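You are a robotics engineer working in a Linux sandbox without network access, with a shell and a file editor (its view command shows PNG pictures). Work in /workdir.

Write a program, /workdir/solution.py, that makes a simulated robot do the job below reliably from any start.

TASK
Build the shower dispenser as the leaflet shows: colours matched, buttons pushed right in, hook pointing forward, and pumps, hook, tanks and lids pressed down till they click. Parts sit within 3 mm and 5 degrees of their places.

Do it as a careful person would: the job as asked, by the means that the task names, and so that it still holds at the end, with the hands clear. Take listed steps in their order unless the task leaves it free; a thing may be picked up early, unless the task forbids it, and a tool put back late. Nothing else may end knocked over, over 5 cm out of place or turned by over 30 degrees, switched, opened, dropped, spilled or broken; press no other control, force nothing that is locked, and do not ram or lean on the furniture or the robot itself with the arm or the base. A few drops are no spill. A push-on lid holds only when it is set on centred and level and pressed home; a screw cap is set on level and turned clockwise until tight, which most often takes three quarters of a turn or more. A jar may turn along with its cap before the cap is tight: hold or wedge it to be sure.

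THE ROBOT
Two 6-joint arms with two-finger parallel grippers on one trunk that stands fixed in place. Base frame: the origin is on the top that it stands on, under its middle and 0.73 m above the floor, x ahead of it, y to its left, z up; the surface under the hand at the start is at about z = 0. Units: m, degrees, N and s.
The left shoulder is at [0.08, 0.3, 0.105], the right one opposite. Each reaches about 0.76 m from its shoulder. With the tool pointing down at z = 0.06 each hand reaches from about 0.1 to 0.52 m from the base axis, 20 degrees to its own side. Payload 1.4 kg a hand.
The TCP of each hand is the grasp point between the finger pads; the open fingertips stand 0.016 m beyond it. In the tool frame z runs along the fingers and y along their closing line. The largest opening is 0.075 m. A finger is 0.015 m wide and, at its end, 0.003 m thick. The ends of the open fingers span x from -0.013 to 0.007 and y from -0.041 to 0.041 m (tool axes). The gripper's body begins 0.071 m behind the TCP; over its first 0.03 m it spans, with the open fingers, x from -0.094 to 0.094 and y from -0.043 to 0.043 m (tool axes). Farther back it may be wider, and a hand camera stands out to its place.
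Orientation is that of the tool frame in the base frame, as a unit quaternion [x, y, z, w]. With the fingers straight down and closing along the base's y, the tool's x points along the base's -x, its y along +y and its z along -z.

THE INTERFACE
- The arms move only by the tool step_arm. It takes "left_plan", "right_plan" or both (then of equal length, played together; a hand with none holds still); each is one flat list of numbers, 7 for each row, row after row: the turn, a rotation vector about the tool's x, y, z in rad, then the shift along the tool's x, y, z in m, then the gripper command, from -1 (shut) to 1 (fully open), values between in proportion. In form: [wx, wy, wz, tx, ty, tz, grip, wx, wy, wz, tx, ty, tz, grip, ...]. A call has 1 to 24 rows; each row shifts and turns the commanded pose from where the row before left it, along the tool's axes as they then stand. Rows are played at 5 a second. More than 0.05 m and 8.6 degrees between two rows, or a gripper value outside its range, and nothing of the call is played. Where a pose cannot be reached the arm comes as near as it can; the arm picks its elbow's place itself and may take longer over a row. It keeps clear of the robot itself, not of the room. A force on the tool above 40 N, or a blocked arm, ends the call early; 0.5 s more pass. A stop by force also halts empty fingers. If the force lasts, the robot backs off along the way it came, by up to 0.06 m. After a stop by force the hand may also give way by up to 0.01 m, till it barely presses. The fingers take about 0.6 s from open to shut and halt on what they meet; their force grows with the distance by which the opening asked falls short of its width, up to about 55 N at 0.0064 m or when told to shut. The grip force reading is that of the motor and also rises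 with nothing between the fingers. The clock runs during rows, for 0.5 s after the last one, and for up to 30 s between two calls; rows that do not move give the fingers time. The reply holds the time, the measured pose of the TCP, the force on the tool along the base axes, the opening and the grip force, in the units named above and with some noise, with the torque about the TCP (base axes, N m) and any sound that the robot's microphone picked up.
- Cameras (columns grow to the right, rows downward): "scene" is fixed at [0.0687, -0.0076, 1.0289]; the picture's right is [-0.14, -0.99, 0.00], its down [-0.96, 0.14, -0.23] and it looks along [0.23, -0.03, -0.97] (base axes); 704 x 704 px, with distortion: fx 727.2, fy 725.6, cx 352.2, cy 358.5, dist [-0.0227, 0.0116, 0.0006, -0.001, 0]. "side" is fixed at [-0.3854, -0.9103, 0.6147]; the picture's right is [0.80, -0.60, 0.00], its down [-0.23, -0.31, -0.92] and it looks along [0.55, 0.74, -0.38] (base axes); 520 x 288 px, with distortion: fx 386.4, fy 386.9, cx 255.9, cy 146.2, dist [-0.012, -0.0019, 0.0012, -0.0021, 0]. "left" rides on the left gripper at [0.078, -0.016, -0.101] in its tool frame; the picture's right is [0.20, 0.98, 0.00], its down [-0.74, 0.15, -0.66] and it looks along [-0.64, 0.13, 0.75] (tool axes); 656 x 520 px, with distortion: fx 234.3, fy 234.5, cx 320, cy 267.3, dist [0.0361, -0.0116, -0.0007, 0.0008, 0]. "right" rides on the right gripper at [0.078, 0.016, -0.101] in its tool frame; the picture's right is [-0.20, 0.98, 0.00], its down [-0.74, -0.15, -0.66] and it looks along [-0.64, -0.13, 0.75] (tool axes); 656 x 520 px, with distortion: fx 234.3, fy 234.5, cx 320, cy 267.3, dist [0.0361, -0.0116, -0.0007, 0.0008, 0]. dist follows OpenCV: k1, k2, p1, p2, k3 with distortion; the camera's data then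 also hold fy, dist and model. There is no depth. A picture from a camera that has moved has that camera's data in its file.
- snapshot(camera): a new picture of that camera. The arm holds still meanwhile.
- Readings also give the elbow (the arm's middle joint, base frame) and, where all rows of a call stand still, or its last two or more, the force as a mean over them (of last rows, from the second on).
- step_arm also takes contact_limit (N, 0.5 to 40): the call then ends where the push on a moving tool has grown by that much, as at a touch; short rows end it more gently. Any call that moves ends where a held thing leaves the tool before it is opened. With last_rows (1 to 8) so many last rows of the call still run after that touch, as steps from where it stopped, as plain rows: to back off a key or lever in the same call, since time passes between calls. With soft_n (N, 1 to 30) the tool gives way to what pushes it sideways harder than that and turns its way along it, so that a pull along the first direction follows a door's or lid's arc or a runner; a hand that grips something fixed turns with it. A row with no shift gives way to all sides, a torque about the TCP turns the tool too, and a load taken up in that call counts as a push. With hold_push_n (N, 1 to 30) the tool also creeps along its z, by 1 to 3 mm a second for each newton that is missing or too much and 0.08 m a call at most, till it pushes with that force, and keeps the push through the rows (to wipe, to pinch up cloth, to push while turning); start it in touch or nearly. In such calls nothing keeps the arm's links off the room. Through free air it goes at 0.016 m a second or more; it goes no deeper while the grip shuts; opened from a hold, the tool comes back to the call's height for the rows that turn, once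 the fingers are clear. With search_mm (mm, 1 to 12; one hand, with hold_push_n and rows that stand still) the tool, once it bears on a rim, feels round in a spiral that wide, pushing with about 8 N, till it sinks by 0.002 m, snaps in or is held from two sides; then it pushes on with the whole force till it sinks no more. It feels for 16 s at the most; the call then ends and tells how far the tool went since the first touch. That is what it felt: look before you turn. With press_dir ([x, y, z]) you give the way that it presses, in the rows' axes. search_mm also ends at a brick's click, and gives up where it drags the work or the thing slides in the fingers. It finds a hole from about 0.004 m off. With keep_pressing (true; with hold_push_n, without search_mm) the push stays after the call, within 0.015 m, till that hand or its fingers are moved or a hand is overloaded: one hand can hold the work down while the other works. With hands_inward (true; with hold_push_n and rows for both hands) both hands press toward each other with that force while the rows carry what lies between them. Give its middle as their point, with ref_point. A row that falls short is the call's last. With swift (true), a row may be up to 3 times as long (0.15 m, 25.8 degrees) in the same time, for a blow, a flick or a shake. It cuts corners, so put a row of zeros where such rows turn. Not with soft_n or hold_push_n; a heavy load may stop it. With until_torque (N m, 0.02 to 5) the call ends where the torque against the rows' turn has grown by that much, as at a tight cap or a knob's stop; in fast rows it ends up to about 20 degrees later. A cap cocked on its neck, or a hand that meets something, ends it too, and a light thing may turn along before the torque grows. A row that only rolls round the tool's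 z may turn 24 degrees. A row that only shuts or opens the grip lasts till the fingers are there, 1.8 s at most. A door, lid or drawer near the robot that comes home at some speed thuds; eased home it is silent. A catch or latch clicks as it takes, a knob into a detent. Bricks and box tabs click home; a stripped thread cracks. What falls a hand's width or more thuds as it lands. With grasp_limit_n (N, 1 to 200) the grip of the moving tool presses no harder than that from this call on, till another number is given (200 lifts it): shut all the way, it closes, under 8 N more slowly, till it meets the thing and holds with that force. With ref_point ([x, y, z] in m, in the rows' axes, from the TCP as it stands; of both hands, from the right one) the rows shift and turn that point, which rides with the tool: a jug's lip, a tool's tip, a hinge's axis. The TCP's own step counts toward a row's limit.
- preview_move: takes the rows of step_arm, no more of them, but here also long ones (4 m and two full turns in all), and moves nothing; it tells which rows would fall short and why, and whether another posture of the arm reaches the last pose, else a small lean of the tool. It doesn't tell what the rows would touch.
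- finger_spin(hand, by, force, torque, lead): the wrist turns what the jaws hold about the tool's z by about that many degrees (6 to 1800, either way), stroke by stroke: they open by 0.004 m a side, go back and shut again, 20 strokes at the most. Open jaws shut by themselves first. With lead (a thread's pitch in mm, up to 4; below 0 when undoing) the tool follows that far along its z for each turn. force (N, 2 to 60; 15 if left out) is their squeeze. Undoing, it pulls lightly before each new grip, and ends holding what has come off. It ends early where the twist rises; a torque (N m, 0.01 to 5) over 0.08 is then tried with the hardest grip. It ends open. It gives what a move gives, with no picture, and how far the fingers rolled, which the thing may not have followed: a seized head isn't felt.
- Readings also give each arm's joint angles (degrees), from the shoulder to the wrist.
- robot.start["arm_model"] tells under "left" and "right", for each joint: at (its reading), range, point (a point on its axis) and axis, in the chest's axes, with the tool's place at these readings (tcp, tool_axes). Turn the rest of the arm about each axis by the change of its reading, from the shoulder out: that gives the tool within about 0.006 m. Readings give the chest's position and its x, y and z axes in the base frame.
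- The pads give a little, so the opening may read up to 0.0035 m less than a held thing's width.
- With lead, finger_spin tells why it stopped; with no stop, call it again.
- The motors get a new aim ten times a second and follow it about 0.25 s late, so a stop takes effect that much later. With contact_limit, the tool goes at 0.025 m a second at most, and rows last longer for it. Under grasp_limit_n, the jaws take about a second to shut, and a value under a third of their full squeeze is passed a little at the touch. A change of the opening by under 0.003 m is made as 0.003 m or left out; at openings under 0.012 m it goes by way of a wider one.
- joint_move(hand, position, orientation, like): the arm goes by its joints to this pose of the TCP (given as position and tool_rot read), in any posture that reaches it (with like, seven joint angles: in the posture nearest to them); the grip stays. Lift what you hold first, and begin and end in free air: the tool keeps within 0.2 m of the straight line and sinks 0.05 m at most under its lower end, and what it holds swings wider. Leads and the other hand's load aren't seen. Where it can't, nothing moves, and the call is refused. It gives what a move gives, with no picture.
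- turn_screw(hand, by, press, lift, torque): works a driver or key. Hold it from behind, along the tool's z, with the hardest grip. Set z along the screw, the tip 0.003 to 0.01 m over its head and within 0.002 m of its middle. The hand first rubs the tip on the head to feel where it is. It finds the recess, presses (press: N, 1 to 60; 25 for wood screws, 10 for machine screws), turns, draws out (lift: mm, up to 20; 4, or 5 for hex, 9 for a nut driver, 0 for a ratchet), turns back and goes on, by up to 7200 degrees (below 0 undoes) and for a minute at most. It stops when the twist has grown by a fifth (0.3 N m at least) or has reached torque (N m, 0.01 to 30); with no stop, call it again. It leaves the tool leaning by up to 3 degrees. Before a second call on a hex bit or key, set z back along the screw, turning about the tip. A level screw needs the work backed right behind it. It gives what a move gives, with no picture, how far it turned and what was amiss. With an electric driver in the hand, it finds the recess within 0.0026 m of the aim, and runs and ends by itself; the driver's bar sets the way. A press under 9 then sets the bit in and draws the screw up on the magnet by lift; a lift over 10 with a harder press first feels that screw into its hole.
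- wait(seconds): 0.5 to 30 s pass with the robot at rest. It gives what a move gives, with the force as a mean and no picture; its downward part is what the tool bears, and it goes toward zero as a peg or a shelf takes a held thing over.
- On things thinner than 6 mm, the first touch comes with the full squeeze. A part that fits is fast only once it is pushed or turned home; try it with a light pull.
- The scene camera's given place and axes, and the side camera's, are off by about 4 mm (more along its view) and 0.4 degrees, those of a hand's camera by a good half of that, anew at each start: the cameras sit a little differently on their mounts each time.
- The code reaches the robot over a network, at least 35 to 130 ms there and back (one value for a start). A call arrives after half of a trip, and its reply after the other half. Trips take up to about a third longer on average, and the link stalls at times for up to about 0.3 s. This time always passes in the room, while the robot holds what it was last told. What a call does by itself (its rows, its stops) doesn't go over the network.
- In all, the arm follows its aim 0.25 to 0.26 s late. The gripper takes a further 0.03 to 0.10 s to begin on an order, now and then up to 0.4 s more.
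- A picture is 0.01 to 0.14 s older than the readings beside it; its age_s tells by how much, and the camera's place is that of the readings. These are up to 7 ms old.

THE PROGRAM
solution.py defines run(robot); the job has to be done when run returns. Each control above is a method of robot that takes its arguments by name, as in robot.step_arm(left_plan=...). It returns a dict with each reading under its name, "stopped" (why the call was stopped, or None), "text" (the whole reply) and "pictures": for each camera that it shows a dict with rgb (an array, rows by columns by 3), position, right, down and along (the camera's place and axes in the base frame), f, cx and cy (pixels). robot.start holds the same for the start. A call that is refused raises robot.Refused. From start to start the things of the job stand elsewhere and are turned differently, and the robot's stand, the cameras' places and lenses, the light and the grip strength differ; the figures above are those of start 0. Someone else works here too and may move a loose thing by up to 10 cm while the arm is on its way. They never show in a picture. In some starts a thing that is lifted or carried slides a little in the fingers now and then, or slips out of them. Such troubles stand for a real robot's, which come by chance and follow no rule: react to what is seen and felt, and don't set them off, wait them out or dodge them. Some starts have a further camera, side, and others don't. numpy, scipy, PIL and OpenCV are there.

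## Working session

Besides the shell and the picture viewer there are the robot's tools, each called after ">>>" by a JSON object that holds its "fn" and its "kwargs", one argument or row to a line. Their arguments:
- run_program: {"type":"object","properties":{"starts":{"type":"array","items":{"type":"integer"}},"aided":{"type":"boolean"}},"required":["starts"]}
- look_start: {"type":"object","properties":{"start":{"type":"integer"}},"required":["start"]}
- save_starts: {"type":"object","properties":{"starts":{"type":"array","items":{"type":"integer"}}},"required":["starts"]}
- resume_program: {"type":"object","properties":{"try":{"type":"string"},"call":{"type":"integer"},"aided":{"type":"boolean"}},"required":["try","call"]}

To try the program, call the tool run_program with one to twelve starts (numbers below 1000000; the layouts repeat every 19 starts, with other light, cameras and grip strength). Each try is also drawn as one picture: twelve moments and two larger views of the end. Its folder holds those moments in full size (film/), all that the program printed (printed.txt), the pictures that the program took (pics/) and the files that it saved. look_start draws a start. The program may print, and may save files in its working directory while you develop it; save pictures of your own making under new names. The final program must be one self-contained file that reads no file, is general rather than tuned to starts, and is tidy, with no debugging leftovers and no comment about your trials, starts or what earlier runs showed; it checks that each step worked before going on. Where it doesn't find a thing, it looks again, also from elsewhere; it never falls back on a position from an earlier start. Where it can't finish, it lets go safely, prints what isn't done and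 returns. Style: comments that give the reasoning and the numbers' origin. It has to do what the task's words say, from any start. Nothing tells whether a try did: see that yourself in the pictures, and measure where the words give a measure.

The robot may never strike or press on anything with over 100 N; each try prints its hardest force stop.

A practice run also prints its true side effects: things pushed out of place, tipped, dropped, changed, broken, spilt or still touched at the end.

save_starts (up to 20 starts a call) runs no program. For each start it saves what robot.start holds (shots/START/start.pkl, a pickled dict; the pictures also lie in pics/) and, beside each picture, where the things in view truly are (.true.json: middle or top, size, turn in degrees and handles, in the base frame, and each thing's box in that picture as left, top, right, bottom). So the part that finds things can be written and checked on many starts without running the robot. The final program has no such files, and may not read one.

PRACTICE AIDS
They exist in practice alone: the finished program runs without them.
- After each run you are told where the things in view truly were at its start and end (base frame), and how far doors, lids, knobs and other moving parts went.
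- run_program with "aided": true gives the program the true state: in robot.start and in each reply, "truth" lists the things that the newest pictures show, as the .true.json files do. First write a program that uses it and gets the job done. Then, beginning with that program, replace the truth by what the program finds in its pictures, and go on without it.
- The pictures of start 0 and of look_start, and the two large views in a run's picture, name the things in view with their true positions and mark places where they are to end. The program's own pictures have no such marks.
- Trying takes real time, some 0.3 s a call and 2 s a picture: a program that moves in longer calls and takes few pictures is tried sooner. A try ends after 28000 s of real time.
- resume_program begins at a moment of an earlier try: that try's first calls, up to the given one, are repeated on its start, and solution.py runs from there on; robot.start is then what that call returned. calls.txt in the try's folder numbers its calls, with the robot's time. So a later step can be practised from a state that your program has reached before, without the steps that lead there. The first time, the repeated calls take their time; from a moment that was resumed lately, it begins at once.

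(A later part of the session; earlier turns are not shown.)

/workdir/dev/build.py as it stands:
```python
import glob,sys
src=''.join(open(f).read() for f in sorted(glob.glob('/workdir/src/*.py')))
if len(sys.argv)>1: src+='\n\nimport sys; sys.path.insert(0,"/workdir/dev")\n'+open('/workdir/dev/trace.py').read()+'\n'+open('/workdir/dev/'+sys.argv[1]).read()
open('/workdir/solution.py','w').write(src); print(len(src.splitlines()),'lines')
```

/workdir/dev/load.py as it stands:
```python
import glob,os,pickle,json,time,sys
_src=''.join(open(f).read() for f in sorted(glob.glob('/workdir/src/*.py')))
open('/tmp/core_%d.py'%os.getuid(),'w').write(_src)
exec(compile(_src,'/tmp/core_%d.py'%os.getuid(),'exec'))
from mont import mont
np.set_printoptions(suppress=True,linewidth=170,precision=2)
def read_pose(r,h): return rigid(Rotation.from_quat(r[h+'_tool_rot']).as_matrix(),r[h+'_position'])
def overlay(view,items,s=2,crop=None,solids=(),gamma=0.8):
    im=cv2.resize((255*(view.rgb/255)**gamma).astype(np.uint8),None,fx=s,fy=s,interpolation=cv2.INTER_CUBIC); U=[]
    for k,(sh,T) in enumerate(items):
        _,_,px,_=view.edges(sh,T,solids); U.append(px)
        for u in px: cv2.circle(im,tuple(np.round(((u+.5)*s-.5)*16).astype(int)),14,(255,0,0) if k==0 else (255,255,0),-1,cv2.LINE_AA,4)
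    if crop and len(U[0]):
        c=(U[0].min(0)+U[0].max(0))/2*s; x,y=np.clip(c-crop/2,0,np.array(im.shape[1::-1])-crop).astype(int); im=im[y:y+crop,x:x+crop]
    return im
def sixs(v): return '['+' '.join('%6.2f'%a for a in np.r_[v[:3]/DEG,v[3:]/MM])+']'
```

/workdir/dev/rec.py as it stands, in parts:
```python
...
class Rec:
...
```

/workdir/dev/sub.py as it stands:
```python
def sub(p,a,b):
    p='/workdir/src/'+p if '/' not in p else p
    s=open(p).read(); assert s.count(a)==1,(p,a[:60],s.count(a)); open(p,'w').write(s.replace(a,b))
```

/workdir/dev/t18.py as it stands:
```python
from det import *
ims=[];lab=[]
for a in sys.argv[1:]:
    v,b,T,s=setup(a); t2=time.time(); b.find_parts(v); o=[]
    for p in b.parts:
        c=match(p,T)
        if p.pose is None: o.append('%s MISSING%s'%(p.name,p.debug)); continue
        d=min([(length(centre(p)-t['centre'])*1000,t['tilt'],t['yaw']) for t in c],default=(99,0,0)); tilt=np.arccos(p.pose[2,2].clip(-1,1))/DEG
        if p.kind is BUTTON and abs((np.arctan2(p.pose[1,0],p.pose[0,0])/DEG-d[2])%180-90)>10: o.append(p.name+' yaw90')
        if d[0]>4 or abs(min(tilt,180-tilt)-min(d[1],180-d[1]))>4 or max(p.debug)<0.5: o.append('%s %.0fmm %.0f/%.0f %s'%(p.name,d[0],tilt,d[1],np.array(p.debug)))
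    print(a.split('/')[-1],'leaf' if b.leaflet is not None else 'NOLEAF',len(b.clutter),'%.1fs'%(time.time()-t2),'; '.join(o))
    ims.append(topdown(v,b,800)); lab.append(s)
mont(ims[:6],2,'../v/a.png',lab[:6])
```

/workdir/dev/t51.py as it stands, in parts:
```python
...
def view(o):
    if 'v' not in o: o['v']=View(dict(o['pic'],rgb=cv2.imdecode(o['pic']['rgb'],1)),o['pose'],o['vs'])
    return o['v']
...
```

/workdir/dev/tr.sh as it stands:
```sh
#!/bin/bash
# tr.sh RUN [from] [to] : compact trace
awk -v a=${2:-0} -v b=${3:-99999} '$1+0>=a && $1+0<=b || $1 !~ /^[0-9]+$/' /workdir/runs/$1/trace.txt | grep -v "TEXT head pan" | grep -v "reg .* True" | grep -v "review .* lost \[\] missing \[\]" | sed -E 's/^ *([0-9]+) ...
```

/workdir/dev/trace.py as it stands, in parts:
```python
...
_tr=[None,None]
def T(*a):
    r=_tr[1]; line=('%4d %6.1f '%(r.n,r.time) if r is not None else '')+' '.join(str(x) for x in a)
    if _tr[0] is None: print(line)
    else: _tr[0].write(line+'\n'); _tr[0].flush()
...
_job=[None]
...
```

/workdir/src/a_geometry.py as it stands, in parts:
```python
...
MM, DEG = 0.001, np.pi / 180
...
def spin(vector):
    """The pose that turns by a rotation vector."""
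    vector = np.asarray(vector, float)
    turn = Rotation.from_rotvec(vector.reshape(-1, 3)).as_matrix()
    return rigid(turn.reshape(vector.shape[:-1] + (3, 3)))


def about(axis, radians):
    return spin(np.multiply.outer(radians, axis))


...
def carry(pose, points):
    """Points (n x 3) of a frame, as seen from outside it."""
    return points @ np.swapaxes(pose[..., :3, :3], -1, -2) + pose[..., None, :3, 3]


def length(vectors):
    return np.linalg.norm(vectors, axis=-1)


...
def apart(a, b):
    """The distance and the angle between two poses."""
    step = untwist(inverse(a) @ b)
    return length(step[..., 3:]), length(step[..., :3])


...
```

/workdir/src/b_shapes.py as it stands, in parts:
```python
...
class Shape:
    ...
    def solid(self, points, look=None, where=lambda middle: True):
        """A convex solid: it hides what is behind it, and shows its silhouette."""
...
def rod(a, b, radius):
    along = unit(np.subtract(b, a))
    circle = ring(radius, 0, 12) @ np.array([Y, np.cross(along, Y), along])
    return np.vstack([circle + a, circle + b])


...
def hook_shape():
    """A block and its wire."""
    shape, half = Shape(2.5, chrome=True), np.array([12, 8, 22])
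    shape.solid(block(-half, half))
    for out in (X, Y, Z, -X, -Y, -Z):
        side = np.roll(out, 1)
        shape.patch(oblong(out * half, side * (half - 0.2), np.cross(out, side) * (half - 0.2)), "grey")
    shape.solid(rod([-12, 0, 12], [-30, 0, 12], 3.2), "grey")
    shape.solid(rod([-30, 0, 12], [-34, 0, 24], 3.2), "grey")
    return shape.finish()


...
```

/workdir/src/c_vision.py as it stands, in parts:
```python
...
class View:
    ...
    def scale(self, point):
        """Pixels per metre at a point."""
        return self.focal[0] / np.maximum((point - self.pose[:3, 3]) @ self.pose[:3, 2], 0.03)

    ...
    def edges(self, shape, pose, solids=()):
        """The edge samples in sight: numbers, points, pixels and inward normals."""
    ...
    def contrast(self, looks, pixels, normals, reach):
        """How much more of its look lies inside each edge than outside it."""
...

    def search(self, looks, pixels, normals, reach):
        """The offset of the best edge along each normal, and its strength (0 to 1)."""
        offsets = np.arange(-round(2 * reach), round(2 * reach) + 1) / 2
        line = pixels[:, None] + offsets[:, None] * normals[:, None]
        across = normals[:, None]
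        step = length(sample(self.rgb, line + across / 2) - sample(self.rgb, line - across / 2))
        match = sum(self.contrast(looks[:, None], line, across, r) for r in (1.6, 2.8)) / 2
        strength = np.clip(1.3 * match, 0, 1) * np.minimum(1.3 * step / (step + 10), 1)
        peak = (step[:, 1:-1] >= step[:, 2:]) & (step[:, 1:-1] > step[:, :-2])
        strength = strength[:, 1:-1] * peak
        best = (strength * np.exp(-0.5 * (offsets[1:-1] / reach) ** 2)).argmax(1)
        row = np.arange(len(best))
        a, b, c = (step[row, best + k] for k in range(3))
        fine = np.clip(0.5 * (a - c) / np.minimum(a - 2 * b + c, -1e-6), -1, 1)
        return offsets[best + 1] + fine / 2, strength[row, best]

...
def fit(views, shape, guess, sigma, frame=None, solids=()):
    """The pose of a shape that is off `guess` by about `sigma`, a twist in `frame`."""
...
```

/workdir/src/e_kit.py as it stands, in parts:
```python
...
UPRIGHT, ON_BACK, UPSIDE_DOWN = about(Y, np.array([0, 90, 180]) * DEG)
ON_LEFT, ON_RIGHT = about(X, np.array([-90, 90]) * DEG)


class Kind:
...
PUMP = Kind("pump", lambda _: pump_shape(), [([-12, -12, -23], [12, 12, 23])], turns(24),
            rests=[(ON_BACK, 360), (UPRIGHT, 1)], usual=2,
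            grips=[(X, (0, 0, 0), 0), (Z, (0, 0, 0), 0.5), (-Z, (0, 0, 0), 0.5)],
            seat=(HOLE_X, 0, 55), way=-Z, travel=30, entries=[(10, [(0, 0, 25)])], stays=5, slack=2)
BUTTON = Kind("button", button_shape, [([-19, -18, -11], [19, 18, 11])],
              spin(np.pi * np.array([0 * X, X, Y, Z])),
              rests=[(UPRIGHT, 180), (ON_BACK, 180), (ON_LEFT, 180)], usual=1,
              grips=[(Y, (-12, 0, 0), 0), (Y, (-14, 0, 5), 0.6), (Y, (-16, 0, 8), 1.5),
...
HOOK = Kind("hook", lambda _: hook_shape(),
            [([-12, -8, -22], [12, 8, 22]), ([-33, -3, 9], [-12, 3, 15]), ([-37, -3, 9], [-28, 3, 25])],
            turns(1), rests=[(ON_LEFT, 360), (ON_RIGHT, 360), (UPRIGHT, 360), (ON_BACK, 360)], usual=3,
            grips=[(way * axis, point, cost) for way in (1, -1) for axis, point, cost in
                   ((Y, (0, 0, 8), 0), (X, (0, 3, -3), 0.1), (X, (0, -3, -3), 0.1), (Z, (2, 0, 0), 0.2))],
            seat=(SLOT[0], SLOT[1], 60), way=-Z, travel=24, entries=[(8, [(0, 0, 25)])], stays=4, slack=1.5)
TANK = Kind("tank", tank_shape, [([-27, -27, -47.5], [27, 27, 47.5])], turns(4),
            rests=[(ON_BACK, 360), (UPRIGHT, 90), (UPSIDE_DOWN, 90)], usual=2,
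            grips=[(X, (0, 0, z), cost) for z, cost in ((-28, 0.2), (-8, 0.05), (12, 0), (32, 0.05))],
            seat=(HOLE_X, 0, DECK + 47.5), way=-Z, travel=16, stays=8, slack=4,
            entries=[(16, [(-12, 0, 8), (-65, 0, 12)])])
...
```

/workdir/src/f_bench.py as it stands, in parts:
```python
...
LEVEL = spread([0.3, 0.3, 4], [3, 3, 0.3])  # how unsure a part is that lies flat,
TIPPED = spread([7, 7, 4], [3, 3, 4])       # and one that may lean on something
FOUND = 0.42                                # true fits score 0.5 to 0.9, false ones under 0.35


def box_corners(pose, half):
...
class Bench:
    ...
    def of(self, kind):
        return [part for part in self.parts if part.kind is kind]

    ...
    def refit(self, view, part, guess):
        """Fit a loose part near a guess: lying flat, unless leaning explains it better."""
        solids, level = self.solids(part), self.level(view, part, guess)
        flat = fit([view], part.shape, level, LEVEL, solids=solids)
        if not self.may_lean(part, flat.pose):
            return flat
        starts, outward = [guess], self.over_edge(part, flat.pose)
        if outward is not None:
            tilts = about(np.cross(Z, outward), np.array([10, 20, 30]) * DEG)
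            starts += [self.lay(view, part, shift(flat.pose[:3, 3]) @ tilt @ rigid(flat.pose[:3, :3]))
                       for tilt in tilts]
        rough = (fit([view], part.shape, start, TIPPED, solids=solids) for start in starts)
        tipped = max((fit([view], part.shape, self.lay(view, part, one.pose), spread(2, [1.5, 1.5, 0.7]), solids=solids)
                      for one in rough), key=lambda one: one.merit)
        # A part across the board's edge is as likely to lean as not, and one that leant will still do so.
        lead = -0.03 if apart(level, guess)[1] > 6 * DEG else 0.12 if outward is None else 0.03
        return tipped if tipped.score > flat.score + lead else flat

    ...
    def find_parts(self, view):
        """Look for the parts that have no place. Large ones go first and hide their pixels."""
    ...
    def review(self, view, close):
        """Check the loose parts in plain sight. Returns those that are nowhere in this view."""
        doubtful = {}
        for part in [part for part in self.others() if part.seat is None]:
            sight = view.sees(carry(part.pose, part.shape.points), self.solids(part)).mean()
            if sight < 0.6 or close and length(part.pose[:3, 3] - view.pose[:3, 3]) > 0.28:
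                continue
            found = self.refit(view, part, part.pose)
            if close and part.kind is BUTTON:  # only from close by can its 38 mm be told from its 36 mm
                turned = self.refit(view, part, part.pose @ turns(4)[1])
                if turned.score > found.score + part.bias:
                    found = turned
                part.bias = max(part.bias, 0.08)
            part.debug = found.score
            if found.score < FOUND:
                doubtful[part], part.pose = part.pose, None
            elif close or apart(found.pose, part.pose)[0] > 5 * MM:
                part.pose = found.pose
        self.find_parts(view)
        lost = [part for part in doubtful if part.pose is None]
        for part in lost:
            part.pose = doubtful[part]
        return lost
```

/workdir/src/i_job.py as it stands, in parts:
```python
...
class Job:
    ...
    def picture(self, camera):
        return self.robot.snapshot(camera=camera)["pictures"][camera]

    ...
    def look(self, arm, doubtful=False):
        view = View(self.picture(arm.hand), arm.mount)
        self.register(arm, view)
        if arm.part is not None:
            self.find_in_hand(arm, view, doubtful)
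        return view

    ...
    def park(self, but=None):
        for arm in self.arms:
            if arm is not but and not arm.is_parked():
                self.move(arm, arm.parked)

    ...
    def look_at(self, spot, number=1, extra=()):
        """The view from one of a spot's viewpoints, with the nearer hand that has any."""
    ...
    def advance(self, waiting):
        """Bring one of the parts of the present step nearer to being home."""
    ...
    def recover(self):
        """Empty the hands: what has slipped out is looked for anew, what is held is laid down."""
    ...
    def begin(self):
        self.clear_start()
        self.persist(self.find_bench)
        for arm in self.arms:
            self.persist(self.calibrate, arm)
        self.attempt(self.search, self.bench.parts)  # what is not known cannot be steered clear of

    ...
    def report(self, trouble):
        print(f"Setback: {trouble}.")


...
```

```bash
cd /workdir/dev; python3 - <<'E'
from sub import sub
sub('b_shapes.py','''    shape.solid(rod([-12, 0, 12], [-30, 0, 12], 3.2), "grey")
    shape.solid(rod([-30, 0, 12], [-34, 0, 24], 3.2), "grey")
''','''    for ends in ([[-12, 0, 12], [-30, 0, 12]], [[-30, 0, 12], [-34, 0, 24]]):  # its bright core only
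        shape.solid(rod(*ends, 2.6), "grey", where=lambda middle: length(middle - np.mean(ends, 0)) < 3)
''')
sub('c_vision.py','''    def search(self, looks, pixels, normals, reach):''','''    def support(self, shape, pose, solids):
        """A coarse count of the edge samples that are borne out."""
        index, _, pixels, normals = self.edges(shape, pose, solids)
        return self.contrast(shape.look[index], pixels, normals, max(2, 2.5 * MM * self.scale(pose[:3, 3]))).sum()

    def search(self, looks, pixels, normals, reach):''')
sub('e_kit.py','''ON_LEFT, ON_RIGHT = about(X, np.array([-90, 90]) * DEG)
''','''ON_LEFT, ON_RIGHT = about(X, np.array([-90, 90]) * DEG)
FLIPS = spin(np.pi * np.array([0 * X, X, Y, Z]))  # the turns after which a box fills the same room
''')
sub('e_kit.py','''[19, 18, 11])],
              spin(np.pi * np.array([0 * X, X, Y, Z])),
''','''[19, 18, 11])], FLIPS,
''')
sub('f_bench.py','''        flat = fit([view], part.shape, level, LEVEL, solids=solids)
        if not self.may_lean''','''        flat = fit([view], part.shape, level, LEVEL, solids=solids)
        if part.kind in (PUMP, HOOK, TANK):  # most of their edges fit just as well the wrong way round
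            support = [view.support(part.shape, flat.pose @ flip, solids) for flip in FLIPS]
            if max(support) > support[0] + 4:
                flip = FLIPS[np.argmax(support)]
                guess, level = guess @ flip, flat.pose @ flip
                flat = fit([view], part.shape, level, LEVEL, solids=solids)
        if not self.may_lean''')
sub('f_bench.py','''FOUND = 0.42                                # true fits score 0.5 to 0.9, false ones under 0.35
''','''FOUND = 0.42                                # true fits score 0.5 to 0.9, false ones under 0.35
FAINT = 0.28                                # enough, in glare or blur, where a part is expected
''')
sub('f_bench.py','''            if found.score < FOUND:
                doubtful[part], part.pose = part.pose, None
            elif close or apart(found.pose, part.pose)[0] > 5 * MM:
                part.pose = found.pose
        self.find_parts(view)
        lost = [part for part in doubtful if part.pose is None]
        for part in lost:
            part.pose = doubtful[part]
        return lost
''','''            if found.score > FAINT and (close or apart(found.pose, part.pose)[0] > 5 * MM):
                part.pose = found.pose
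            if found.score < FOUND:
                doubtful.append((part, part.pose, found.score))
                part.pose = None
        self.find_parts(view)
        doubtful = [(part, pose, score) for part, pose, score in doubtful if part.pose is None]
        for part, pose, _ in doubtful:
            part.pose = pose
        return [part for part, _, score in doubtful if score <= FAINT]
''')
sub('f_bench.py',"        doubtful = {}\n","        doubtful = []\n")
E
cat > x9.py <<'E'
class Cap(BaseException): pass
def doit(job,parts,cap,count=None):
    bad=0
    while (waiting:=[p for p in parts if not p.home]) and (count is None or len(parts)-len(waiting)<count):
        if job.robot.time>cap: raise Cap()
        try: job.recover(); job.advance(waiting)
        except Trouble as t:
            bad+=1; job.report(t)
            if bad>2: return
def run(robot):
    R=Rec(robot); _tr[:]=[open('trace.txt','w'),R]; job=_job[0]=Job(R)
    try:
        job.begin(); doit(job,job.bench.of(HOOK),520)
        for k in (1,2):
            for v in job.look_at(carry(job.bench.body,np.array([[0,-0.1,0.09]]))[0],k): T('VIEW')
        job.park(); job.picture('scene'); T('DONE')
    except BaseException: T(traceback.format_exc()); print('failed')
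E
cat det.py | head -40; python3 t18.py $(for i in 0 1 2 3 4 5 6 7 8 9 10 11 12 13 14 15 16 17 18; do ls -d ../runs/015_start$i 2>/dev/null; done) 2>&1 | cut -c1-200; python3 build.py x9.py
```

```text
from load import *
import rec
def truthname(p): return {'pump':'pump unit','hook':'flannel hook'}.get(p.kind.name)
def match(p,T):
    return [t for t in T if (t['name']==truthname(p)) or (p.colour and t['name'].startswith(p.colour) and t['name'].endswith(p.kind.name))]
def centre(p,pose=None):
    pose=p.pose if pose is None else pose
    return carry(pose,np.array([[-0.0125,0,0.0015]]))[0] if p.kind is HOOK else pose[:3,3]
def scene_pic(a):
    if '006_' in a: return [p for p in pickle.load(open(a+'/log.pkl','rb'))['pics'] if p['cam']=='scene'][0]['pic'],int(a.split('start')[1])%19
    if '/' in a:
        f=open(a+'/log.pkl','rb')
        while True:
            n,k,r=pickle.load(f)
            if n=='snapshot' and k['camera']=='scene': return rec.unpack(r)['pictures']['scene'],int(a.split('start')[1])%19
    return pickle.load(open(f'../shots/{a}/start.pkl','rb'))['pictures']['scene'],int(a)
def setup(a):
    pic,s=scene_pic(a); T=json.load(open(f'../shots/{s}/pics/000_scene.true.json'))['things']
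    v=View(pic,given_pose(pic)); b=Bench()
    assert b.find_body(v)
    b.body=shift(np.array([t for t in T if t['name']=='dispenser body'][0]['centre'])*[1,1,0])
    f=b.locate(v,spread(0.5,[8,8,8]),v.pose); v.pose=b.body@inverse(f.pose)@v.pose
    b.find_surroundings(v); return v,b,T,s
def topdown(v,b,w=1000):
    im=overlay(v,[(BODY,b.body)]+([(LEAFLET,b.leaflet)] if b.leaflet is not None else [])+[(p.shape,p.pose) for p in b.others()],2)
    g=np.stack(np.meshgrid(np.linspace(0.6,0.05,int(w*.55)),np.linspace(0.5,-0.5,w),indexing='ij'),-1)+[0,b.body[1,3]]; g=np.concatenate([g,np.full(g.shape[:2]+(1,),0.012)],-1)
    return sample(im,v.project(g)*2+0.5)
015_start4 leaf 0 8.2s pump 13mm 90/91 [0.8 0.8]
015_start5 leaf 1 6.8s blue button MISSING[]
015_start7 leaf 0 7.3s 
015_start8 leaf 1 10.8s pink button yaw90
015_start9 leaf 1 10.5s pink tank MISSING[np.float64(0.39), np.float64(0.39), np.float64(0.39)]; pink lid 1mm 20/0 [0.68 0.69]
015_start10 leaf 1 9.4s 
015_start11 leaf 1 8.5s pump MISSING[np.float64(0.36)]; green button yaw90; pink lid 4mm 15/0 [0.53 0.56]
015_start12 leaf 0 7.3s pump 14mm 90/89 [0.78 0.78 0.86]; hook 1mm 90/90 [0.49 0.49]; pink button yaw90; pink button 1mm 0/0 [0.44 0.48]; pink tank 5mm 92/90 [0.52 0.52 0.52]; pink lid MISSING[np.floa
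015_start13 leaf 0 9.0s green lid 1mm 5/0 [0.89 0.85]
015_start15 leaf 0 7.3s pink tank 1mm 0/0 [0.43 0.42]; green lid 3mm 13/0 [0.79 0.79]
015_start16 leaf 1 7.5s blue button 3mm 6/0 [0.72 0.79]; pink tank 2mm 90/90 [0.44 0.44]; pink lid 10mm 27/0 [0.61 0.6 ]
015_start18 leaf 1 7.1s 
2170 lines
```

>>> {"fn": "run_program", "kwargs": {
  "starts": [35,38,47,41],
  "aided": true
}}

```text
start 35: the program ran to its end; ended at 256 s after 103 calls; force stops 0; side effects: none; picture: runs/019_start35/film.png
truly, at the start (base frame, m): blue push button middle [0.187, -0.495, 0.023], turned 79.0 degrees; pink push button middle [0.251, -0.036, 0.023], turned -161.0 degrees; green push button middle [0.237, 0.085, 0.023], turned -90.0 degrees; pump unit middle [0.404, -0.242, 0.024], turned 64.0 degrees; blue shampoo tank middle [0.45, -0.429, 0.039], turned 1.0 degrees; blue tank lid middle [0.295, 0.146, 0.021], turned 174.0 degrees; pump unit middle [0.409, -0.176, 0.024], turned 106.0 degrees; pink conditioner tank middle [0.356, 0.051, 0.039], turned -73.0 degrees; pink tank lid middle [0.436, -0.503, 0.021], turned -81.0 degrees; pump unit middle [0.324, -0.509, 0.024], turned 154.0 degrees; green body wash tank middle [0.445, -0.057, 0.04], turned -157.0 degrees; green tank lid middle [0.322, -0.45, 0.021], turned -90.0 degrees; flannel hook middle [0.256, -0.385, 0.02], turned -147.0 degrees; small yellow t-shirt middle [0.407, 0.329, 0.028], its own corners (two of the hem, then the upper outer ends) [[0.344, 0.347, 0.002], [0.373, 0.26, 0.002], [0.403, 0.233, 0.001], [0.363, 0.411, 0.001]], the middle of its top edge [0.507, 0.308, 0.002], 20% lying open; dispenser body middle [0.318, -0.188, 0.057], turned -90.0 degrees; brown work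 board middle [0.322, -0.175, 0.01], turned -90.0 degrees
truly, at the end (base frame, m): blue push button middle [0.187, -0.495, 0.023], turned 79.0 degrees; pink push button middle [0.251, -0.036, 0.023], turned -161.0 degrees; green push button middle [0.237, 0.085, 0.023], turned -90.0 degrees; pump unit middle [0.406, -0.243, 0.024], turned -26.0 degrees; blue shampoo tank middle [0.45, -0.429, 0.039], turned 1.0 degrees; blue tank lid middle [0.295, 0.146, 0.021], turned 174.0 degrees; pump unit middle [0.408, -0.177, 0.024], turned -165.0 degrees; pink conditioner tank middle [0.356, 0.051, 0.039], turned -73.0 degrees; pink tank lid middle [0.436, -0.503, 0.021], turned -81.0 degrees; pump unit middle [0.324, -0.51, 0.024], turned -116.0 degrees; green body wash tank middle [0.445, -0.057, 0.04], turned -157.0 degrees; green tank lid middle [0.322, -0.45, 0.021], turned -90.0 degrees; flannel hook middle [0.309, -0.285, 0.062], turned -91.0 degrees

start 38: the program ran to its end; ended at 216 s after 85 calls; force stops 0; side effects: none; picture: runs/019_start38/film.png
truly, at the start (base frame, m): blue push button middle [0.257, -0.278, 0.023], turned 70.0 degrees; pink push button middle [0.255, 0.2, 0.023], turned 135.0 degrees; green push button middle [0.196, 0.261, 0.023], turned 82.0 degrees; pump unit middle [0.488, 0.269, 0.012], turned 53.0 degrees; blue shampoo tank middle [0.366, -0.174, 0.039], turned 85.0 degrees; blue tank lid middle [0.31, 0.34, 0.021], turned -80.0 degrees; pump unit middle [0.336, 0.217, 0.024], turned 64.0 degrees; pink conditioner tank middle [0.412, 0.305, 0.06], turned -90.0 degrees; pink tank lid middle [0.448, -0.261, 0.021], turned -148.0 degrees; pump unit middle [0.356, -0.303, 0.024], turned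 158.0 degrees; green body wash tank middle [0.408, 0.168, 0.039], turned 168.0 degrees; green tank lid middle [0.322, -0.25, 0.021], turned -90.0 degrees; flannel hook middle [0.242, -0.149, 0.02], turned -110.0 degrees; small yellow t-shirt middle [0.407, 0.529, 0.028], its own corners (two of the hem, then the upper outer ends) [[0.344, 0.547, 0.002], [0.373, 0.46, 0.002], [0.403, 0.433, 0.001], [0.363, 0.611, 0.001]], the middle of its top edge [0.507, 0.508, 0.002], 20% lying open; brown work board middle [0.322, 0.025, 0.01], turned -90.0 degrees; dispenser body middle [0.318, 0.012, 0.057], turned -90.0 degrees
truly, at the end (base frame, m): blue push button middle [0.257, -0.278, 0.023], turned 70.0 degrees; pink push button middle [0.255, 0.2, 0.023], turned 135.0 degrees; green push button middle [0.196, 0.261, 0.023], turned 82.0 degrees; pump unit middle [0.488, 0.269, 0.012], turned 53.0 degrees; blue shampoo tank middle [0.366, -0.174, 0.039], turned 6.0 degrees; blue tank lid middle [0.31, 0.34, 0.021], turned -80.0 degrees; pump unit middle [0.335, 0.217, 0.024], turned 153.0 degrees; pink conditioner tank middle [0.412, 0.305, 0.06], turned -90.0 degrees; pink tank lid middle [0.448, -0.261, 0.021], turned -148.0 degrees; pump unit middle [0.356, -0.304, 0.024], turned -113.0 degrees; green body wash tank middle [0.408, 0.168, 0.039], turned 168.0 degrees; green tank lid middle [0.322, -0.25, 0.021], turned -90.0 degrees; flannel hook middle [0.309, -0.085, 0.062], turned -91.0 degrees

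start 47: the program ran to its end; ended at 365 s after 134 calls; force stops 0; side effects: none; picture: runs/019_start47/film.png
truly, at the start (base frame, m): blue push button middle [0.173, -0.226, 0.023], turned 159.0 degrees; pink push button middle [0.221, 0.253, 0.023], turned 29.0 degrees; green push button middle [0.172, 0.327, 0.023], turned 121.0 degrees; pump unit middle [0.34, 0.186, 0.024], turned -88.0 degrees; blue shampoo tank middle [0.381, -0.113, 0.039], turned 2.0 degrees; blue tank lid middle [0.272, 0.38, 0.021], turned -90.0 degrees; pump unit middle [0.436, 0.32, 0.012], turned -43.0 degrees; pink conditioner tank middle [0.362, 0.355, 0.06], turned -90.0 degrees; pink tank lid middle [0.37, -0.281, 0.021], turned -18.0 degrees; pump unit middle [0.307, -0.115, 0.024], turned 52.0 degrees; green body wash tank middle [0.288, 0.308, 0.039], turned 173.0 degrees; green tank lid middle [0.265, -0.255, 0.021], turned -5.0 degrees; flannel hook middle [0.19, -0.091, 0.02], turned -38.0 degrees; dispenser leaflet middle [0.545, 0.074, 0.133], turned -89.0 degrees; brown work board middle [0.272, 0.075, 0.01], turned -90.0 degrees; dispenser body middle [0.268, 0.062, 0.057], turned -90.0 degrees
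truly, at the end (base frame, m): blue push button middle [0.173, -0.226, 0.023], turned 159.0 degrees; pink push button middle [0.221, 0.253, 0.023], turned 29.0 degrees; green push button middle [0.172, 0.327, 0.023], turned 121.0 degrees; pump unit middle [0.341, 0.186, 0.024], turned -4.0 degrees; blue shampoo tank middle [0.381, -0.113, 0.039], turned 2.0 degrees; blue tank lid middle [0.272, 0.38, 0.021], turned -90.0 degrees; pump unit middle [0.436, 0.32, 0.012], turned -43.0 degrees; pink conditioner tank middle [0.362, 0.355, 0.06], turned -90.0 degrees; pink tank lid middle [0.37, -0.281, 0.021], turned -18.0 degrees; pump unit middle [0.308, -0.116, 0.024], turned -36.0 degrees; green body wash tank middle [0.288, 0.308, 0.039], turned -180.0 degrees; green tank lid middle [0.265, -0.255, 0.021], turned -5.0 degrees; flannel hook middle [0.259, -0.035, 0.062], turned -90.0 degrees; small yellow t-shirt middle [0.357, 0.579, 0.028], its own corners (two of the hem, then the upper outer ends) [[0.294, 0.597, 0.002], [0.323, 0.51, 0.002], [0.353, 0.483, 0.001], [0.313, 0.661, 0.001]], the middle of its top edge [0.457, 0.558, 0.002], 20% lying open

start 41: the program ran to its end; ended at 339 s after 128 calls; force stops 0; side effects: none; picture: runs/019_start41/film.png
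truly, at the start (base frame, m): blue push button middle [0.226, -0.241, 0.023], turned -123.0 degrees; pink push button middle [0.277, 0.244, 0.023], turned 51.0 degrees; green push button middle [0.198, 0.365, 0.023], turned -33.0 degrees; pump unit middle [0.45, 0.158, 0.024], turned 148.0 degrees; blue shampoo tank middle [0.412, -0.125, 0.06], turned -90.0 degrees; blue tank lid middle [0.305, 0.404, 0.021], turned 13.0 degrees; pump unit middle [0.477, 0.294, 0.017], turned 23.0 degrees; pink conditioner tank middle [0.445, 0.368, 0.039], turned 40.0 degrees; pink tank lid middle [0.451, -0.293, 0.018], turned 179.0 degrees; pump unit middle [0.347, -0.276, 0.024], turned 133.0 degrees; green body wash tank middle [0.369, 0.285, 0.039], turned 175.0 degrees; green tank lid middle [0.335, -0.153, 0.021], turned -134.0 degrees; flannel hook middle [0.235, -0.136, 0.02], turned 91.0 degrees; dispenser body middle [0.318, 0.062, 0.057], turned -90.0 degrees; brown work board middle [0.322, 0.075, 0.01], turned -90.0 degrees; small yellow t-shirt middle [0.407, 0.579, 0.028], its own corners (two of the hem, then the upper outer ends) [[0.344, 0.597, 0.002], [0.373, 0.51, 0.002], [0.403, 0.483, 0.001], [0.363, 0.661, 0.001]], the middle of its top edge [0.507, 0.558, 0.002], 20% lying open
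truly, at the end (base frame, m): blue push button middle [0.226, -0.241, 0.023], turned -123.0 degrees; pink push button middle [0.277, 0.244, 0.023], turned 51.0 degrees; green push button middle [0.198, 0.365, 0.023], turned -33.0 degrees; pump unit middle [0.45, 0.158, 0.024], turned 148.0 degrees; blue shampoo tank middle [0.412, -0.125, 0.06], turned -90.0 degrees; blue tank lid middle [0.305, 0.404, 0.021], turned 13.0 degrees; pump unit middle [0.48, 0.297, 0.016], turned 43.0 degrees; pink conditioner tank middle [0.445, 0.368, 0.039], turned 40.0 degrees; pink tank lid middle [0.451, -0.292, 0.018], turned 180.0 degrees; pump unit middle [0.347, -0.276, 0.024], turned 133.0 degrees; green body wash tank middle [0.369, 0.285, 0.039], turned 174.0 degrees; green tank lid middle [0.335, -0.153, 0.021], turned -134.0 degrees; flannel hook middle [0.309, -0.035, 0.062], turned -90.0 degrees
truly, parts that move: teal gift box inner wall turns from 90 (shut) to 0 (open) degrees: -0 at the start, -0 to -0 on the way, -0 at the end
```

```bash
cd /workdir/dev; for s in 35 38 47 41; do echo == $s; ./tr.sh 019_start$s 36 | grep -v -E "glide|settle|look_at|unblock" | uniq | cut -c1-150; done
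```

```text
== 35
38 review False lost [] missing ['pump', 'pump', 'blue button']
41 review True lost [] missing ['pump', 'pump', 'blue button']
43 review True lost [] missing ['pump', 'blue button']
45 review True lost [] missing ['pump']
47 ADVANCE ['hook']
49 review False lost ['blue button'] missing []
49 pick hook [-50 -189 20] up[-0 -1 -0] cost 5.8 right lean 0 w24 true [-62 -197 20] tilt 90 yaw -147.0, est-true [1.1 0.9 0]
51 pick hook [-50 -191 20] up[-0 -1 0] cost 5.2 right lean 0 w24 true [-62 -197 20] tilt 90 yaw -147.0, est-true [1.2 -0.3 0]
55 fingers 0.0 -> 23.0 52.8
57 hand 0.64/50 [0.08 -0.25 0.06 -0.95 0.29 0.46] gap 23.0
57 true [-59 -198 54] tilt 90 yaw 137.0, est-true [0.7 -0.6 -0.5]
57 place stage [-110 90 20] up[0 -1 0] lean 0
60 hand 0.62/50 [-0.09 -1.12 -0.26 -0.94 -0.29 0.10] gap 23.0
60 true [-111 70 52] tilt 90 yaw 102.0, est-true [1.8 0.3 -0.5]
63 fingers 31.0 -> 31.0 0.0
64 pick hook [-110 90 20] up[0 -1 0] cost 3.7 right lean 50 w24 true [-113 77 20] tilt 90 yaw -121.0, est-true [1.5 0.5 0]
66 pick hook [-108 90 20] up[-0.01 -1 0] cost 3.0 right lean 50 w24 true [-113 77 20] tilt 90 yaw -121.0, est-true [3.5 0.2 0.1]
70 fingers 0.0 -> 23.2 53.2
72 hand 0.56/21 [0.14 0.57 -0.16 -0.79 -0.02 -0.85] gap 23.2
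72 true [-113 76 57] tilt 90 yaw 114.0, est-true [3.8 1.2 1.2]
72 place SEAT8 [5 -98 76] up[0 0 1] lean 39
75 hand 0.52/51 [-0.83 1.19 1.33 1.47 0.06 0.09] gap 23.2
75 true [-4 -100 116] tilt 0 yaw -92.0, est-true [0.2 1.1 -3.8]
80 hand 0.55/51 [-0.27 0.66 0.34 0.02 -0.05 -0.00] gap 23.2
80 true [-9 -99 91] tilt 1 yaw -89.0, est-true [0.6 1.7 -3.1]
80 gate [0.65 -0.01 -0.23 -0.45 0.18 -0.64]
82 bear 4 [-0.77 -0.04 -1.54] F [-1.9 2.6 1.7] lag 2.3
84 hand 0.52/51 [-0.09 0.35 0.14 0.03 -0.01 0.14] gap 23.2
84 true [-9 -98 80] tilt 2 yaw -89.0, est-true [0.7 2.1 -3.6]
84 sink True [-0.3 1.58 -1.13]
85 fingers 31.0 -> 31.2 0.0
86 ADVANCE ['hook']
86 push hook right cost 0.6 lean 10
88 measure -0.6 0.64/46 [1.66 1.05 -1.33 0.30 0.10 -0.59] true [-9 -97 63] tilt 0 yaw -90.0, est-true [1.3 -0.2 -1.9]
91 bear 10 [-0.95 -1.46 -0.09] F [-0.8 0.5 9.6] lag 1.7
92 bear 18 [-1.26 -1.65 -1.21] F [-1.3 1 15.7] lag 3.1
93 bear 25 [-2.19 -1.31 -3.66] F [-0.8 0.5 23.4] lag 4.2
94 TEXT heard: snap
94 bear 31 [-2.93 -2.12 -6.14] F [0.7 0.8 31.2] lag 5.3
96 HOME hook true [-9 -97 62] tilt 0 yaw -91.0, est-true [1 -0.5 -0.5]
98 VIEW
101 VIEW
103 DONE
== 38
36 ADVANCE ['hook']
37 pick hook [-71 -150 20] up[0 -1 0] cost 2.7 right lean 50 w24 true [-76 -161 20] tilt 90 yaw -110.0, est-true [0.5 -0.3 -0]
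40 pick hook [-71 -149 20] up[-0 -1 -0] cost 2.1 right lean 50 w24 true [-76 -161 20] tilt 90 yaw -110.0, est-true [1.1 -0 0.1]
43 fingers 0.0 -> 23.3 54.9
45 hand 0.60/21 [0.00 0.01 0.00 0.23 -0.00 0.06] gap 23.3
45 true [-77 -162 55] tilt 90 yaw 76.0, est-true [1.7 -0.2 -0.5]
45 place SEAT8 [5 -98 76] up[0 0 1] lean 40
48 hand 0.52/51 [-0.13 0.38 0.43 -0.10 0.17 0.78] gap 23.1
48 true [-9 -98 112] tilt 2 yaw -90.0, est-true [0.5 0.9 -0.3]
57 hand 0.47/51 [-0.21 0.28 0.26 -0.35 -0.01 0.62] gap 23.1
57 true [-8 -100 89] tilt 2 yaw -90.0, est-true [0.4 1.7 -0.5]
62 hand 0.51/51 [-0.15 0.17 0.09 -0.33 -0.08 0.51] gap 23.1
62 true [-8 -99 91] tilt 2 yaw -89.0, est-true [0.6 1.6 -1.1]
62 gate [0.43 -0.17 -0.24 0.65 0.08 1.40]
64 bear 4 [-0.17 0.5 1.14] F [-1.1 1.2 1.6] lag 3.4
66 hand 0.47/51 [-0.02 0.06 0.05 -0.17 0.01 0.55] gap 23.1
66 true [-9 -98 81] tilt 2 yaw -89.0, est-true [0.7 2.5 -1.7]
66 sink True [-0.26 2.01 1.85]
67 fingers 31.0 -> 31.1 0.3
68 ADVANCE ['hook']
68 push hook right cost 1.3 lean 10
70 measure 1.1 0.42/50 [0.62 -1.32 -1.94 -0.12 -0.08 1.10] true [-9 -97 63] tilt 0 yaw -91.0, est-true [0.9 -0.2 -0.7]
73 bear 10 [-0.51 -1.38 -0.13] F [-0.4 -0.1 8.9] lag 2.3
74 bear 18 [-0.44 -1.5 -1.75] F [1 1.6 18.3] lag 4.1
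75 TEXT heard: snap
75 bear 25 [-3.43 -3.19 -6.14] F [2.3 1.1 24.7] lag 5.4
77 HOME hook true [-9 -97 62] tilt 0 yaw -91.0, est-true [1 -0.5 -0.5]
79 VIEW
82 reg right False 0.49/287 x6 [-0.06 -0.02 0.02 -0.17 0.25 0.17]
82 VIEW
85 DONE
== 47
37 review False lost [] missing ['pump', 'pink tank']
40 review True lost [] missing ['pump']
45 review True lost [] missing ['pump']
50 review True lost [] missing ['pump']
52 review True lost [] missing ['pump']
54 ADVANCE ['hook']
57 pick hook [-88 -145 20] up[-0 -1 0] cost 6.9 left lean 0 w24 true [-78 -153 20] tilt 90 yaw -38.0, est-true [-0.1 0.4 0]
57 pick hook [-88 -145 20] up[-0 -1 0] cost 6.7 left lean 0 w24 true [-78 -153 20] tilt 90 yaw -38.0, est-true [-0.1 0.4 0]
57 pick hook [-88 -145 20] up[-0 -1 0] cost 6.9 left lean 0 w24 true [-78 -153 20] tilt 90 yaw -38.0, est-true [-0.1 0.4 0]
61 pick hook [-88 -144 20] up[-0 -1 0] cost 6.3 left lean 0 w24 true [-78 -153 20] tilt 90 yaw -38.0, est-true [-0.2 0.7 0.1]
65 fingers 0.0 -> 23.0 50.1
67 hand 0.72/26 [0.03 0.06 -0.14 -0.31 -0.11 -0.67] gap 23.0
67 true [-79 -153 47] tilt 91 yaw -92.0, est-true [0.4 1.5 1]
67 place stage [-100 0 20] up[0 -1 0] lean 0
69 hand 0.76/27 [0.14 0.92 -0.02 0.04 0.03 0.33] gap 23.0
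69 true [-89 -6 54] tilt 90 yaw -49.0, est-true [0.3 1.3 0.2]
72 fingers 31.0 -> 31.1 0.1
73 pick hook [-100 0 20] up[0 -1 0] cost 4.7 right lean 50 w24 true [-87 -7 20] tilt 90 yaw -58.0, est-true [-2.9 -0.5 0]
78 pick hook [-97 1 20] up[-0 -1 0] cost 4.0 right lean 50 w24 true [-87 -7 20] tilt 90 yaw -58.0, est-true [0.1 0.3 0.1]
81 fingers 0.0 -> 23.2 50.1
83 hand 0.52/21 [0.12 0.80 -0.21 -1.50 -0.02 -1.01] gap 23.2
83 true [-88 -10 54] tilt 90 yaw 117.0, est-true [1 1.6 0.9]
83 place stage [-100 -90 34] up[0 0 1] lean 39
86 hand 0.70/51 [0.38 -1.63 -0.23 -0.72 0.20 0.90] gap 23.2
86 true [-111 -98 97] tilt 1 yaw -59.0, est-true [0.8 0 -2.5]
89 fingers 31.0 -> 31.1 0.0
90 pick hook [-100 -90 34] up[0 0 1] cost 1.1 left lean 10 w16 true [-115 -98 36] tilt 0 yaw -60.0, est-true [4.2 1.7 -0.5]
95 pick hook [-103 -91 34] up[0 0 1] cost 0.5 left lean 10 w16 true [-115 -98 36] tilt 0 yaw -60.0, est-true [0.9 0.9 -0.5]
98 fingers 0.0 -> 15.3 49.9
100 hand 0.74/25 [0.02 -0.12 -0.63 -0.82 0.21 -0.87] gap 15.3
100 true [-116 -98 79] tilt 0 yaw -61.0, est-true [0.8 -0.5 -1.1]
100 place SEAT8 [5 -98 76] up[0 0 1] lean 10
102 hand 0.57/24 [-0.02 0.26 0.05 -0.20 -0.00 0.22] gap 15.1
102 true [-9 -96 115] tilt 1 yaw -90.0, est-true [0.6 -0.1 -2.3]
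107 hand 0.51/23 [-0.08 0.10 0.01 -0.08 -0.01 0.09] gap 15.1
107 true [-8 -96 90] tilt 0 yaw -91.0, est-true [0.6 -0.7 -2.3]
110 hand 0.51/23 [-0.01 0.09 -0.00 -0.03 0.06 0.10] gap 15.1
110 true [-8 -97 90] tilt 1 yaw -90.0, est-true [-0.2 -0.1 -2.5]
110 gate [-0.01 0.01 0.56 -0.19 0.53 -1.00]
113 hand 0.46/24 [-0.08 -0.09 -0.07 -0.02 -0.00 -0.07] gap 15.1
113 true [-8 -97 79] tilt 1 yaw -90.0, est-true [-0.2 -0.3 -2.1]
113 sink True [-0.18 0.27 -0.65]
114 fingers 23.0 -> 23.0 0.0
115 ADVANCE ['hook']
115 push hook right cost 1.2 lean 10
120 measure 0.7 0.48/52 [-0.75 -0.27 0.68 -0.07 0.10 0.68] true [-8 -97 63] tilt 0 yaw -90.0, est-true [-0.1 -0.5 -0.9]
124 bear 10 [-0.09 -0.59 -0.74] F [1.7 2.3 11.1] lag 2.4
125 TEXT heard: snap
125 bear 18 [-0.91 -1.43 -2.21] F [-0.6 -0.2 19.8] lag 4.2
127 HOME hook true [-9 -97 62] tilt 0 yaw -90.0, est-true [1 -0.5 -0.5]
129 VIEW
131 VIEW
134 DONE
== 41
36 review False lost [] missing ['pink tank']
39 review True lost [] missing ['pink tank']
42 ADVANCE ['hook']
44 pick hook [-83 -211 20] up[-0 -1 0] cost 6.8 right lean 0 w24 true [-83 -198 20] tilt 90 yaw 91.0, est-true [-0 -0.4 0]
44 pick hook [-83 -211 20] up[-0 -1 0] cost 7.0 right lean 0 w24 true [-83 -198 20] tilt 90 yaw 91.0, est-true [-0 -0.4 0]
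44 pick hook [-83 -211 20] up[-0 -1 0] cost 6.8 right lean 0 w24 true [-83 -198 20] tilt 90 yaw 91.0, est-true [-0 -0.4 0]
44 pick hook [-83 -211 20] up[-0 -1 0] cost 7.0 right lean 0 w24 true [-83 -198 20] tilt 90 yaw 91.0, est-true [-0 -0.4 0]
44 pick hook [-83 -211 20] up[-0 -1 0] cost 6.8 right lean 0 w24 true [-83 -198 20] tilt 90 yaw 91.0, est-true [-0 -0.4 0]
47 pick hook [-83 -211 20] up[-0 -1 -0] cost 6.2 right lean 0 w24 true [-83 -198 20] tilt 90 yaw 91.0, est-true [0.1 -0.1 -0.1]
51 fingers 0.0 -> 23.1 56.8
53 hand 0.81/35 [-0.19 -0.66 0.47 -1.26 -0.21 0.04] gap 23.1
53 true [-83 -197 54] tilt 90 yaw 33.0, est-true [1.7 -0.3 -0.7]
53 place stage [-100 -90 20] up[0 -1 0] lean 1
56 hand 0.72/36 [-0.01 0.35 -0.02 0.42 -0.06 0.03] gap 23.1
56 true [-109 -101 54] tilt 91 yaw 121.0, est-true [0.1 -0.1 -1.3]
59 fingers 31.0 -> 31.1 0.1
60 pick hook [-100 -90 20] up[0 -1 0] cost 4.7 left lean 50 w24 true [-109 -100 20] tilt 90 yaw -40.0, est-true [1.5 -0.1 0]
67 pick hook [-101 -90 20] up[-0.04 -1 0.01] cost 4.1 left lean 50 w24 true [-109 -100 20] tilt 90 yaw -40.0, est-true [0.4 -0.5 0.8]
70 fingers 0.0 -> 23.5 57.4
72 hand 0.41/20 [0.04 -0.00 0.01 -0.16 0.03 -0.25] gap 23.3
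72 true [-110 -99 55] tilt 90 yaw 4.0, est-true [0.4 -0.6 1.2]
72 place stage [-100 0 34] up[0 0 1] lean 40
75 hand 0.59/50 [-0.04 -0.09 0.42 -1.20 0.10 1.98] gap 23.3
75 true [-107 12 97] tilt 1 yaw -150.0, est-true [1.2 -0 -0.7]
78 fingers 31.0 -> 31.3 0.1
79 pick hook [-100 0 34] up[0 0 1] cost 1.7 left lean 20 w16 true [-103 17 36] tilt 0 yaw -167.0, est-true [-3.3 -6.2 -0.5]
82 pick hook [-100 5 34] up[0 0 1] cost 1.7 left lean 20 w16 true [-103 17 36] tilt 0 yaw -167.0, est-true [0.4 -0.1 -0.5]
84 pick hook [-99 5 34] up[-0 0 1] cost 1.1 left lean 20 w16 true [-103 17 36] tilt 0 yaw -167.0, est-true [1.2 0.1 -0.5]
87 fingers 0.0 -> 15.1 56.6
89 hand 0.43/19 [-0.12 -0.44 -0.18 -0.82 -0.23 -0.55] gap 15.1
89 true [-101 17 85] tilt 1 yaw -169.0, est-true [0.5 0.5 -0.1]
89 place SEAT8 [5 -98 76] up[0 0 1] lean 20
91 hand 0.49/21 [-0.07 -0.10 -0.03 -0.18 -0.26 -0.03] gap 15.1
91 true [-11 -101 113] tilt 1 yaw -90.0, est-true [-0.1 -0.9 0.1]
93 hand 0.35/21 [-0.00 0.28 -0.11 -0.30 -0.19 0.02] gap 15.1
93 true [-7 -97 90] tilt 1 yaw -90.0, est-true [-0 -0.3 -0.7]
93 gate [0.08 0.48 0.21 0.98 0.22 0.73]
95 bear 4 [1.44 -0.45 7.21] F [-0.9 3.3 2.4] lag 1.5
96 bear 7 [1.29 -0.17 6.6] F [-0.6 0.7 6] lag 2.2
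98 hand 0.39/21 [0.02 0.26 -0.09 -0.12 -0.10 0.08] gap 15.1
98 true [-6 -97 85] tilt 1 yaw -90.0, est-true [0.5 -0.3 0.4]
98 sink False [2.51 0.24 7.91]
101 hand 0.36/21 [0.11 -0.14 0.02 0.09 0.00 -0.01] gap 15.1
101 true [-9 -97 89] tilt 0 yaw -90.0, est-true [0 -0.7 0]
104 hand 0.35/21 [0.03 0.24 -0.06 -0.12 -0.08 0.05] gap 15.1
104 true [-8 -96 87] tilt 0 yaw -90.0, est-true [0.5 -1.1 -0.2]
104 gate [-0.03 0.35 -0.07 0.49 0.36 -1.78]
107 hand 0.35/21 [0.09 0.12 0.03 0.01 0.03 -0.01] gap 15.1
107 true [-9 -97 78] tilt 0 yaw -90.0, est-true [0.5 -0.8 -0.7]
107 sink True [-0.55 -0.3 -0.29]
108 fingers 23.0 -> 23.1 0.0
109 ADVANCE ['hook']
109 push hook right cost 1.9 lean 15
114 measure 12.1 0.47/45 [1.25 -0.96 0.22 -0.43 -0.64 12.12] true [-8 -98 63] tilt 0 yaw -90.0, est-true [-0.5 -0.2 10.4]
118 bear 10 [1.64 -0.87 -0.44] F [-1 -0.5 9.7] lag 2.5
119 TEXT heard: snap
119 bear 18 [1.9 -2.67 -1.36] F [0.3 0.5 19.7] lag 4.7
121 HOME hook true [-9 -97 62] tilt 0 yaw -90.0, est-true [1 -0.5 -0.5]
123 VIEW
125 VIEW
128 DONE
```

```bash
cd /workdir/dev; python3 looks.py ../runs/019_start38 82 79 70 62 | cut -c1-150
```

```text
  82    0.0   reg right False 0.49/287 x6 [-0.06 -0.02  0.02 -0.17  0.25  0.17] 0.3s
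  79    0.0   reg right True 0.70/573 x2 [ 0.23 -0.03 -0.19  0.28 -1.04  0.61] 0.1s
  70    0.0   reg right True 0.89/206 x2 [ 0.13  0.07 -0.10  0.66  0.05  0.65] 0.1s
  62    0.0   reg right True 0.92/256 x2 [-0.05  0.02  0.07 -0.18  0.26 -0.23] 0.1s
  62    0.0   hand 0.51/51 [-0.15  0.17  0.09 -0.33 -0.08  0.51] gap 23.1
  62    0.0     true [ -8. -99.  91.] tilt 2 yaw -89.0, est-true [ 0.6  1.6 -1.1]
```

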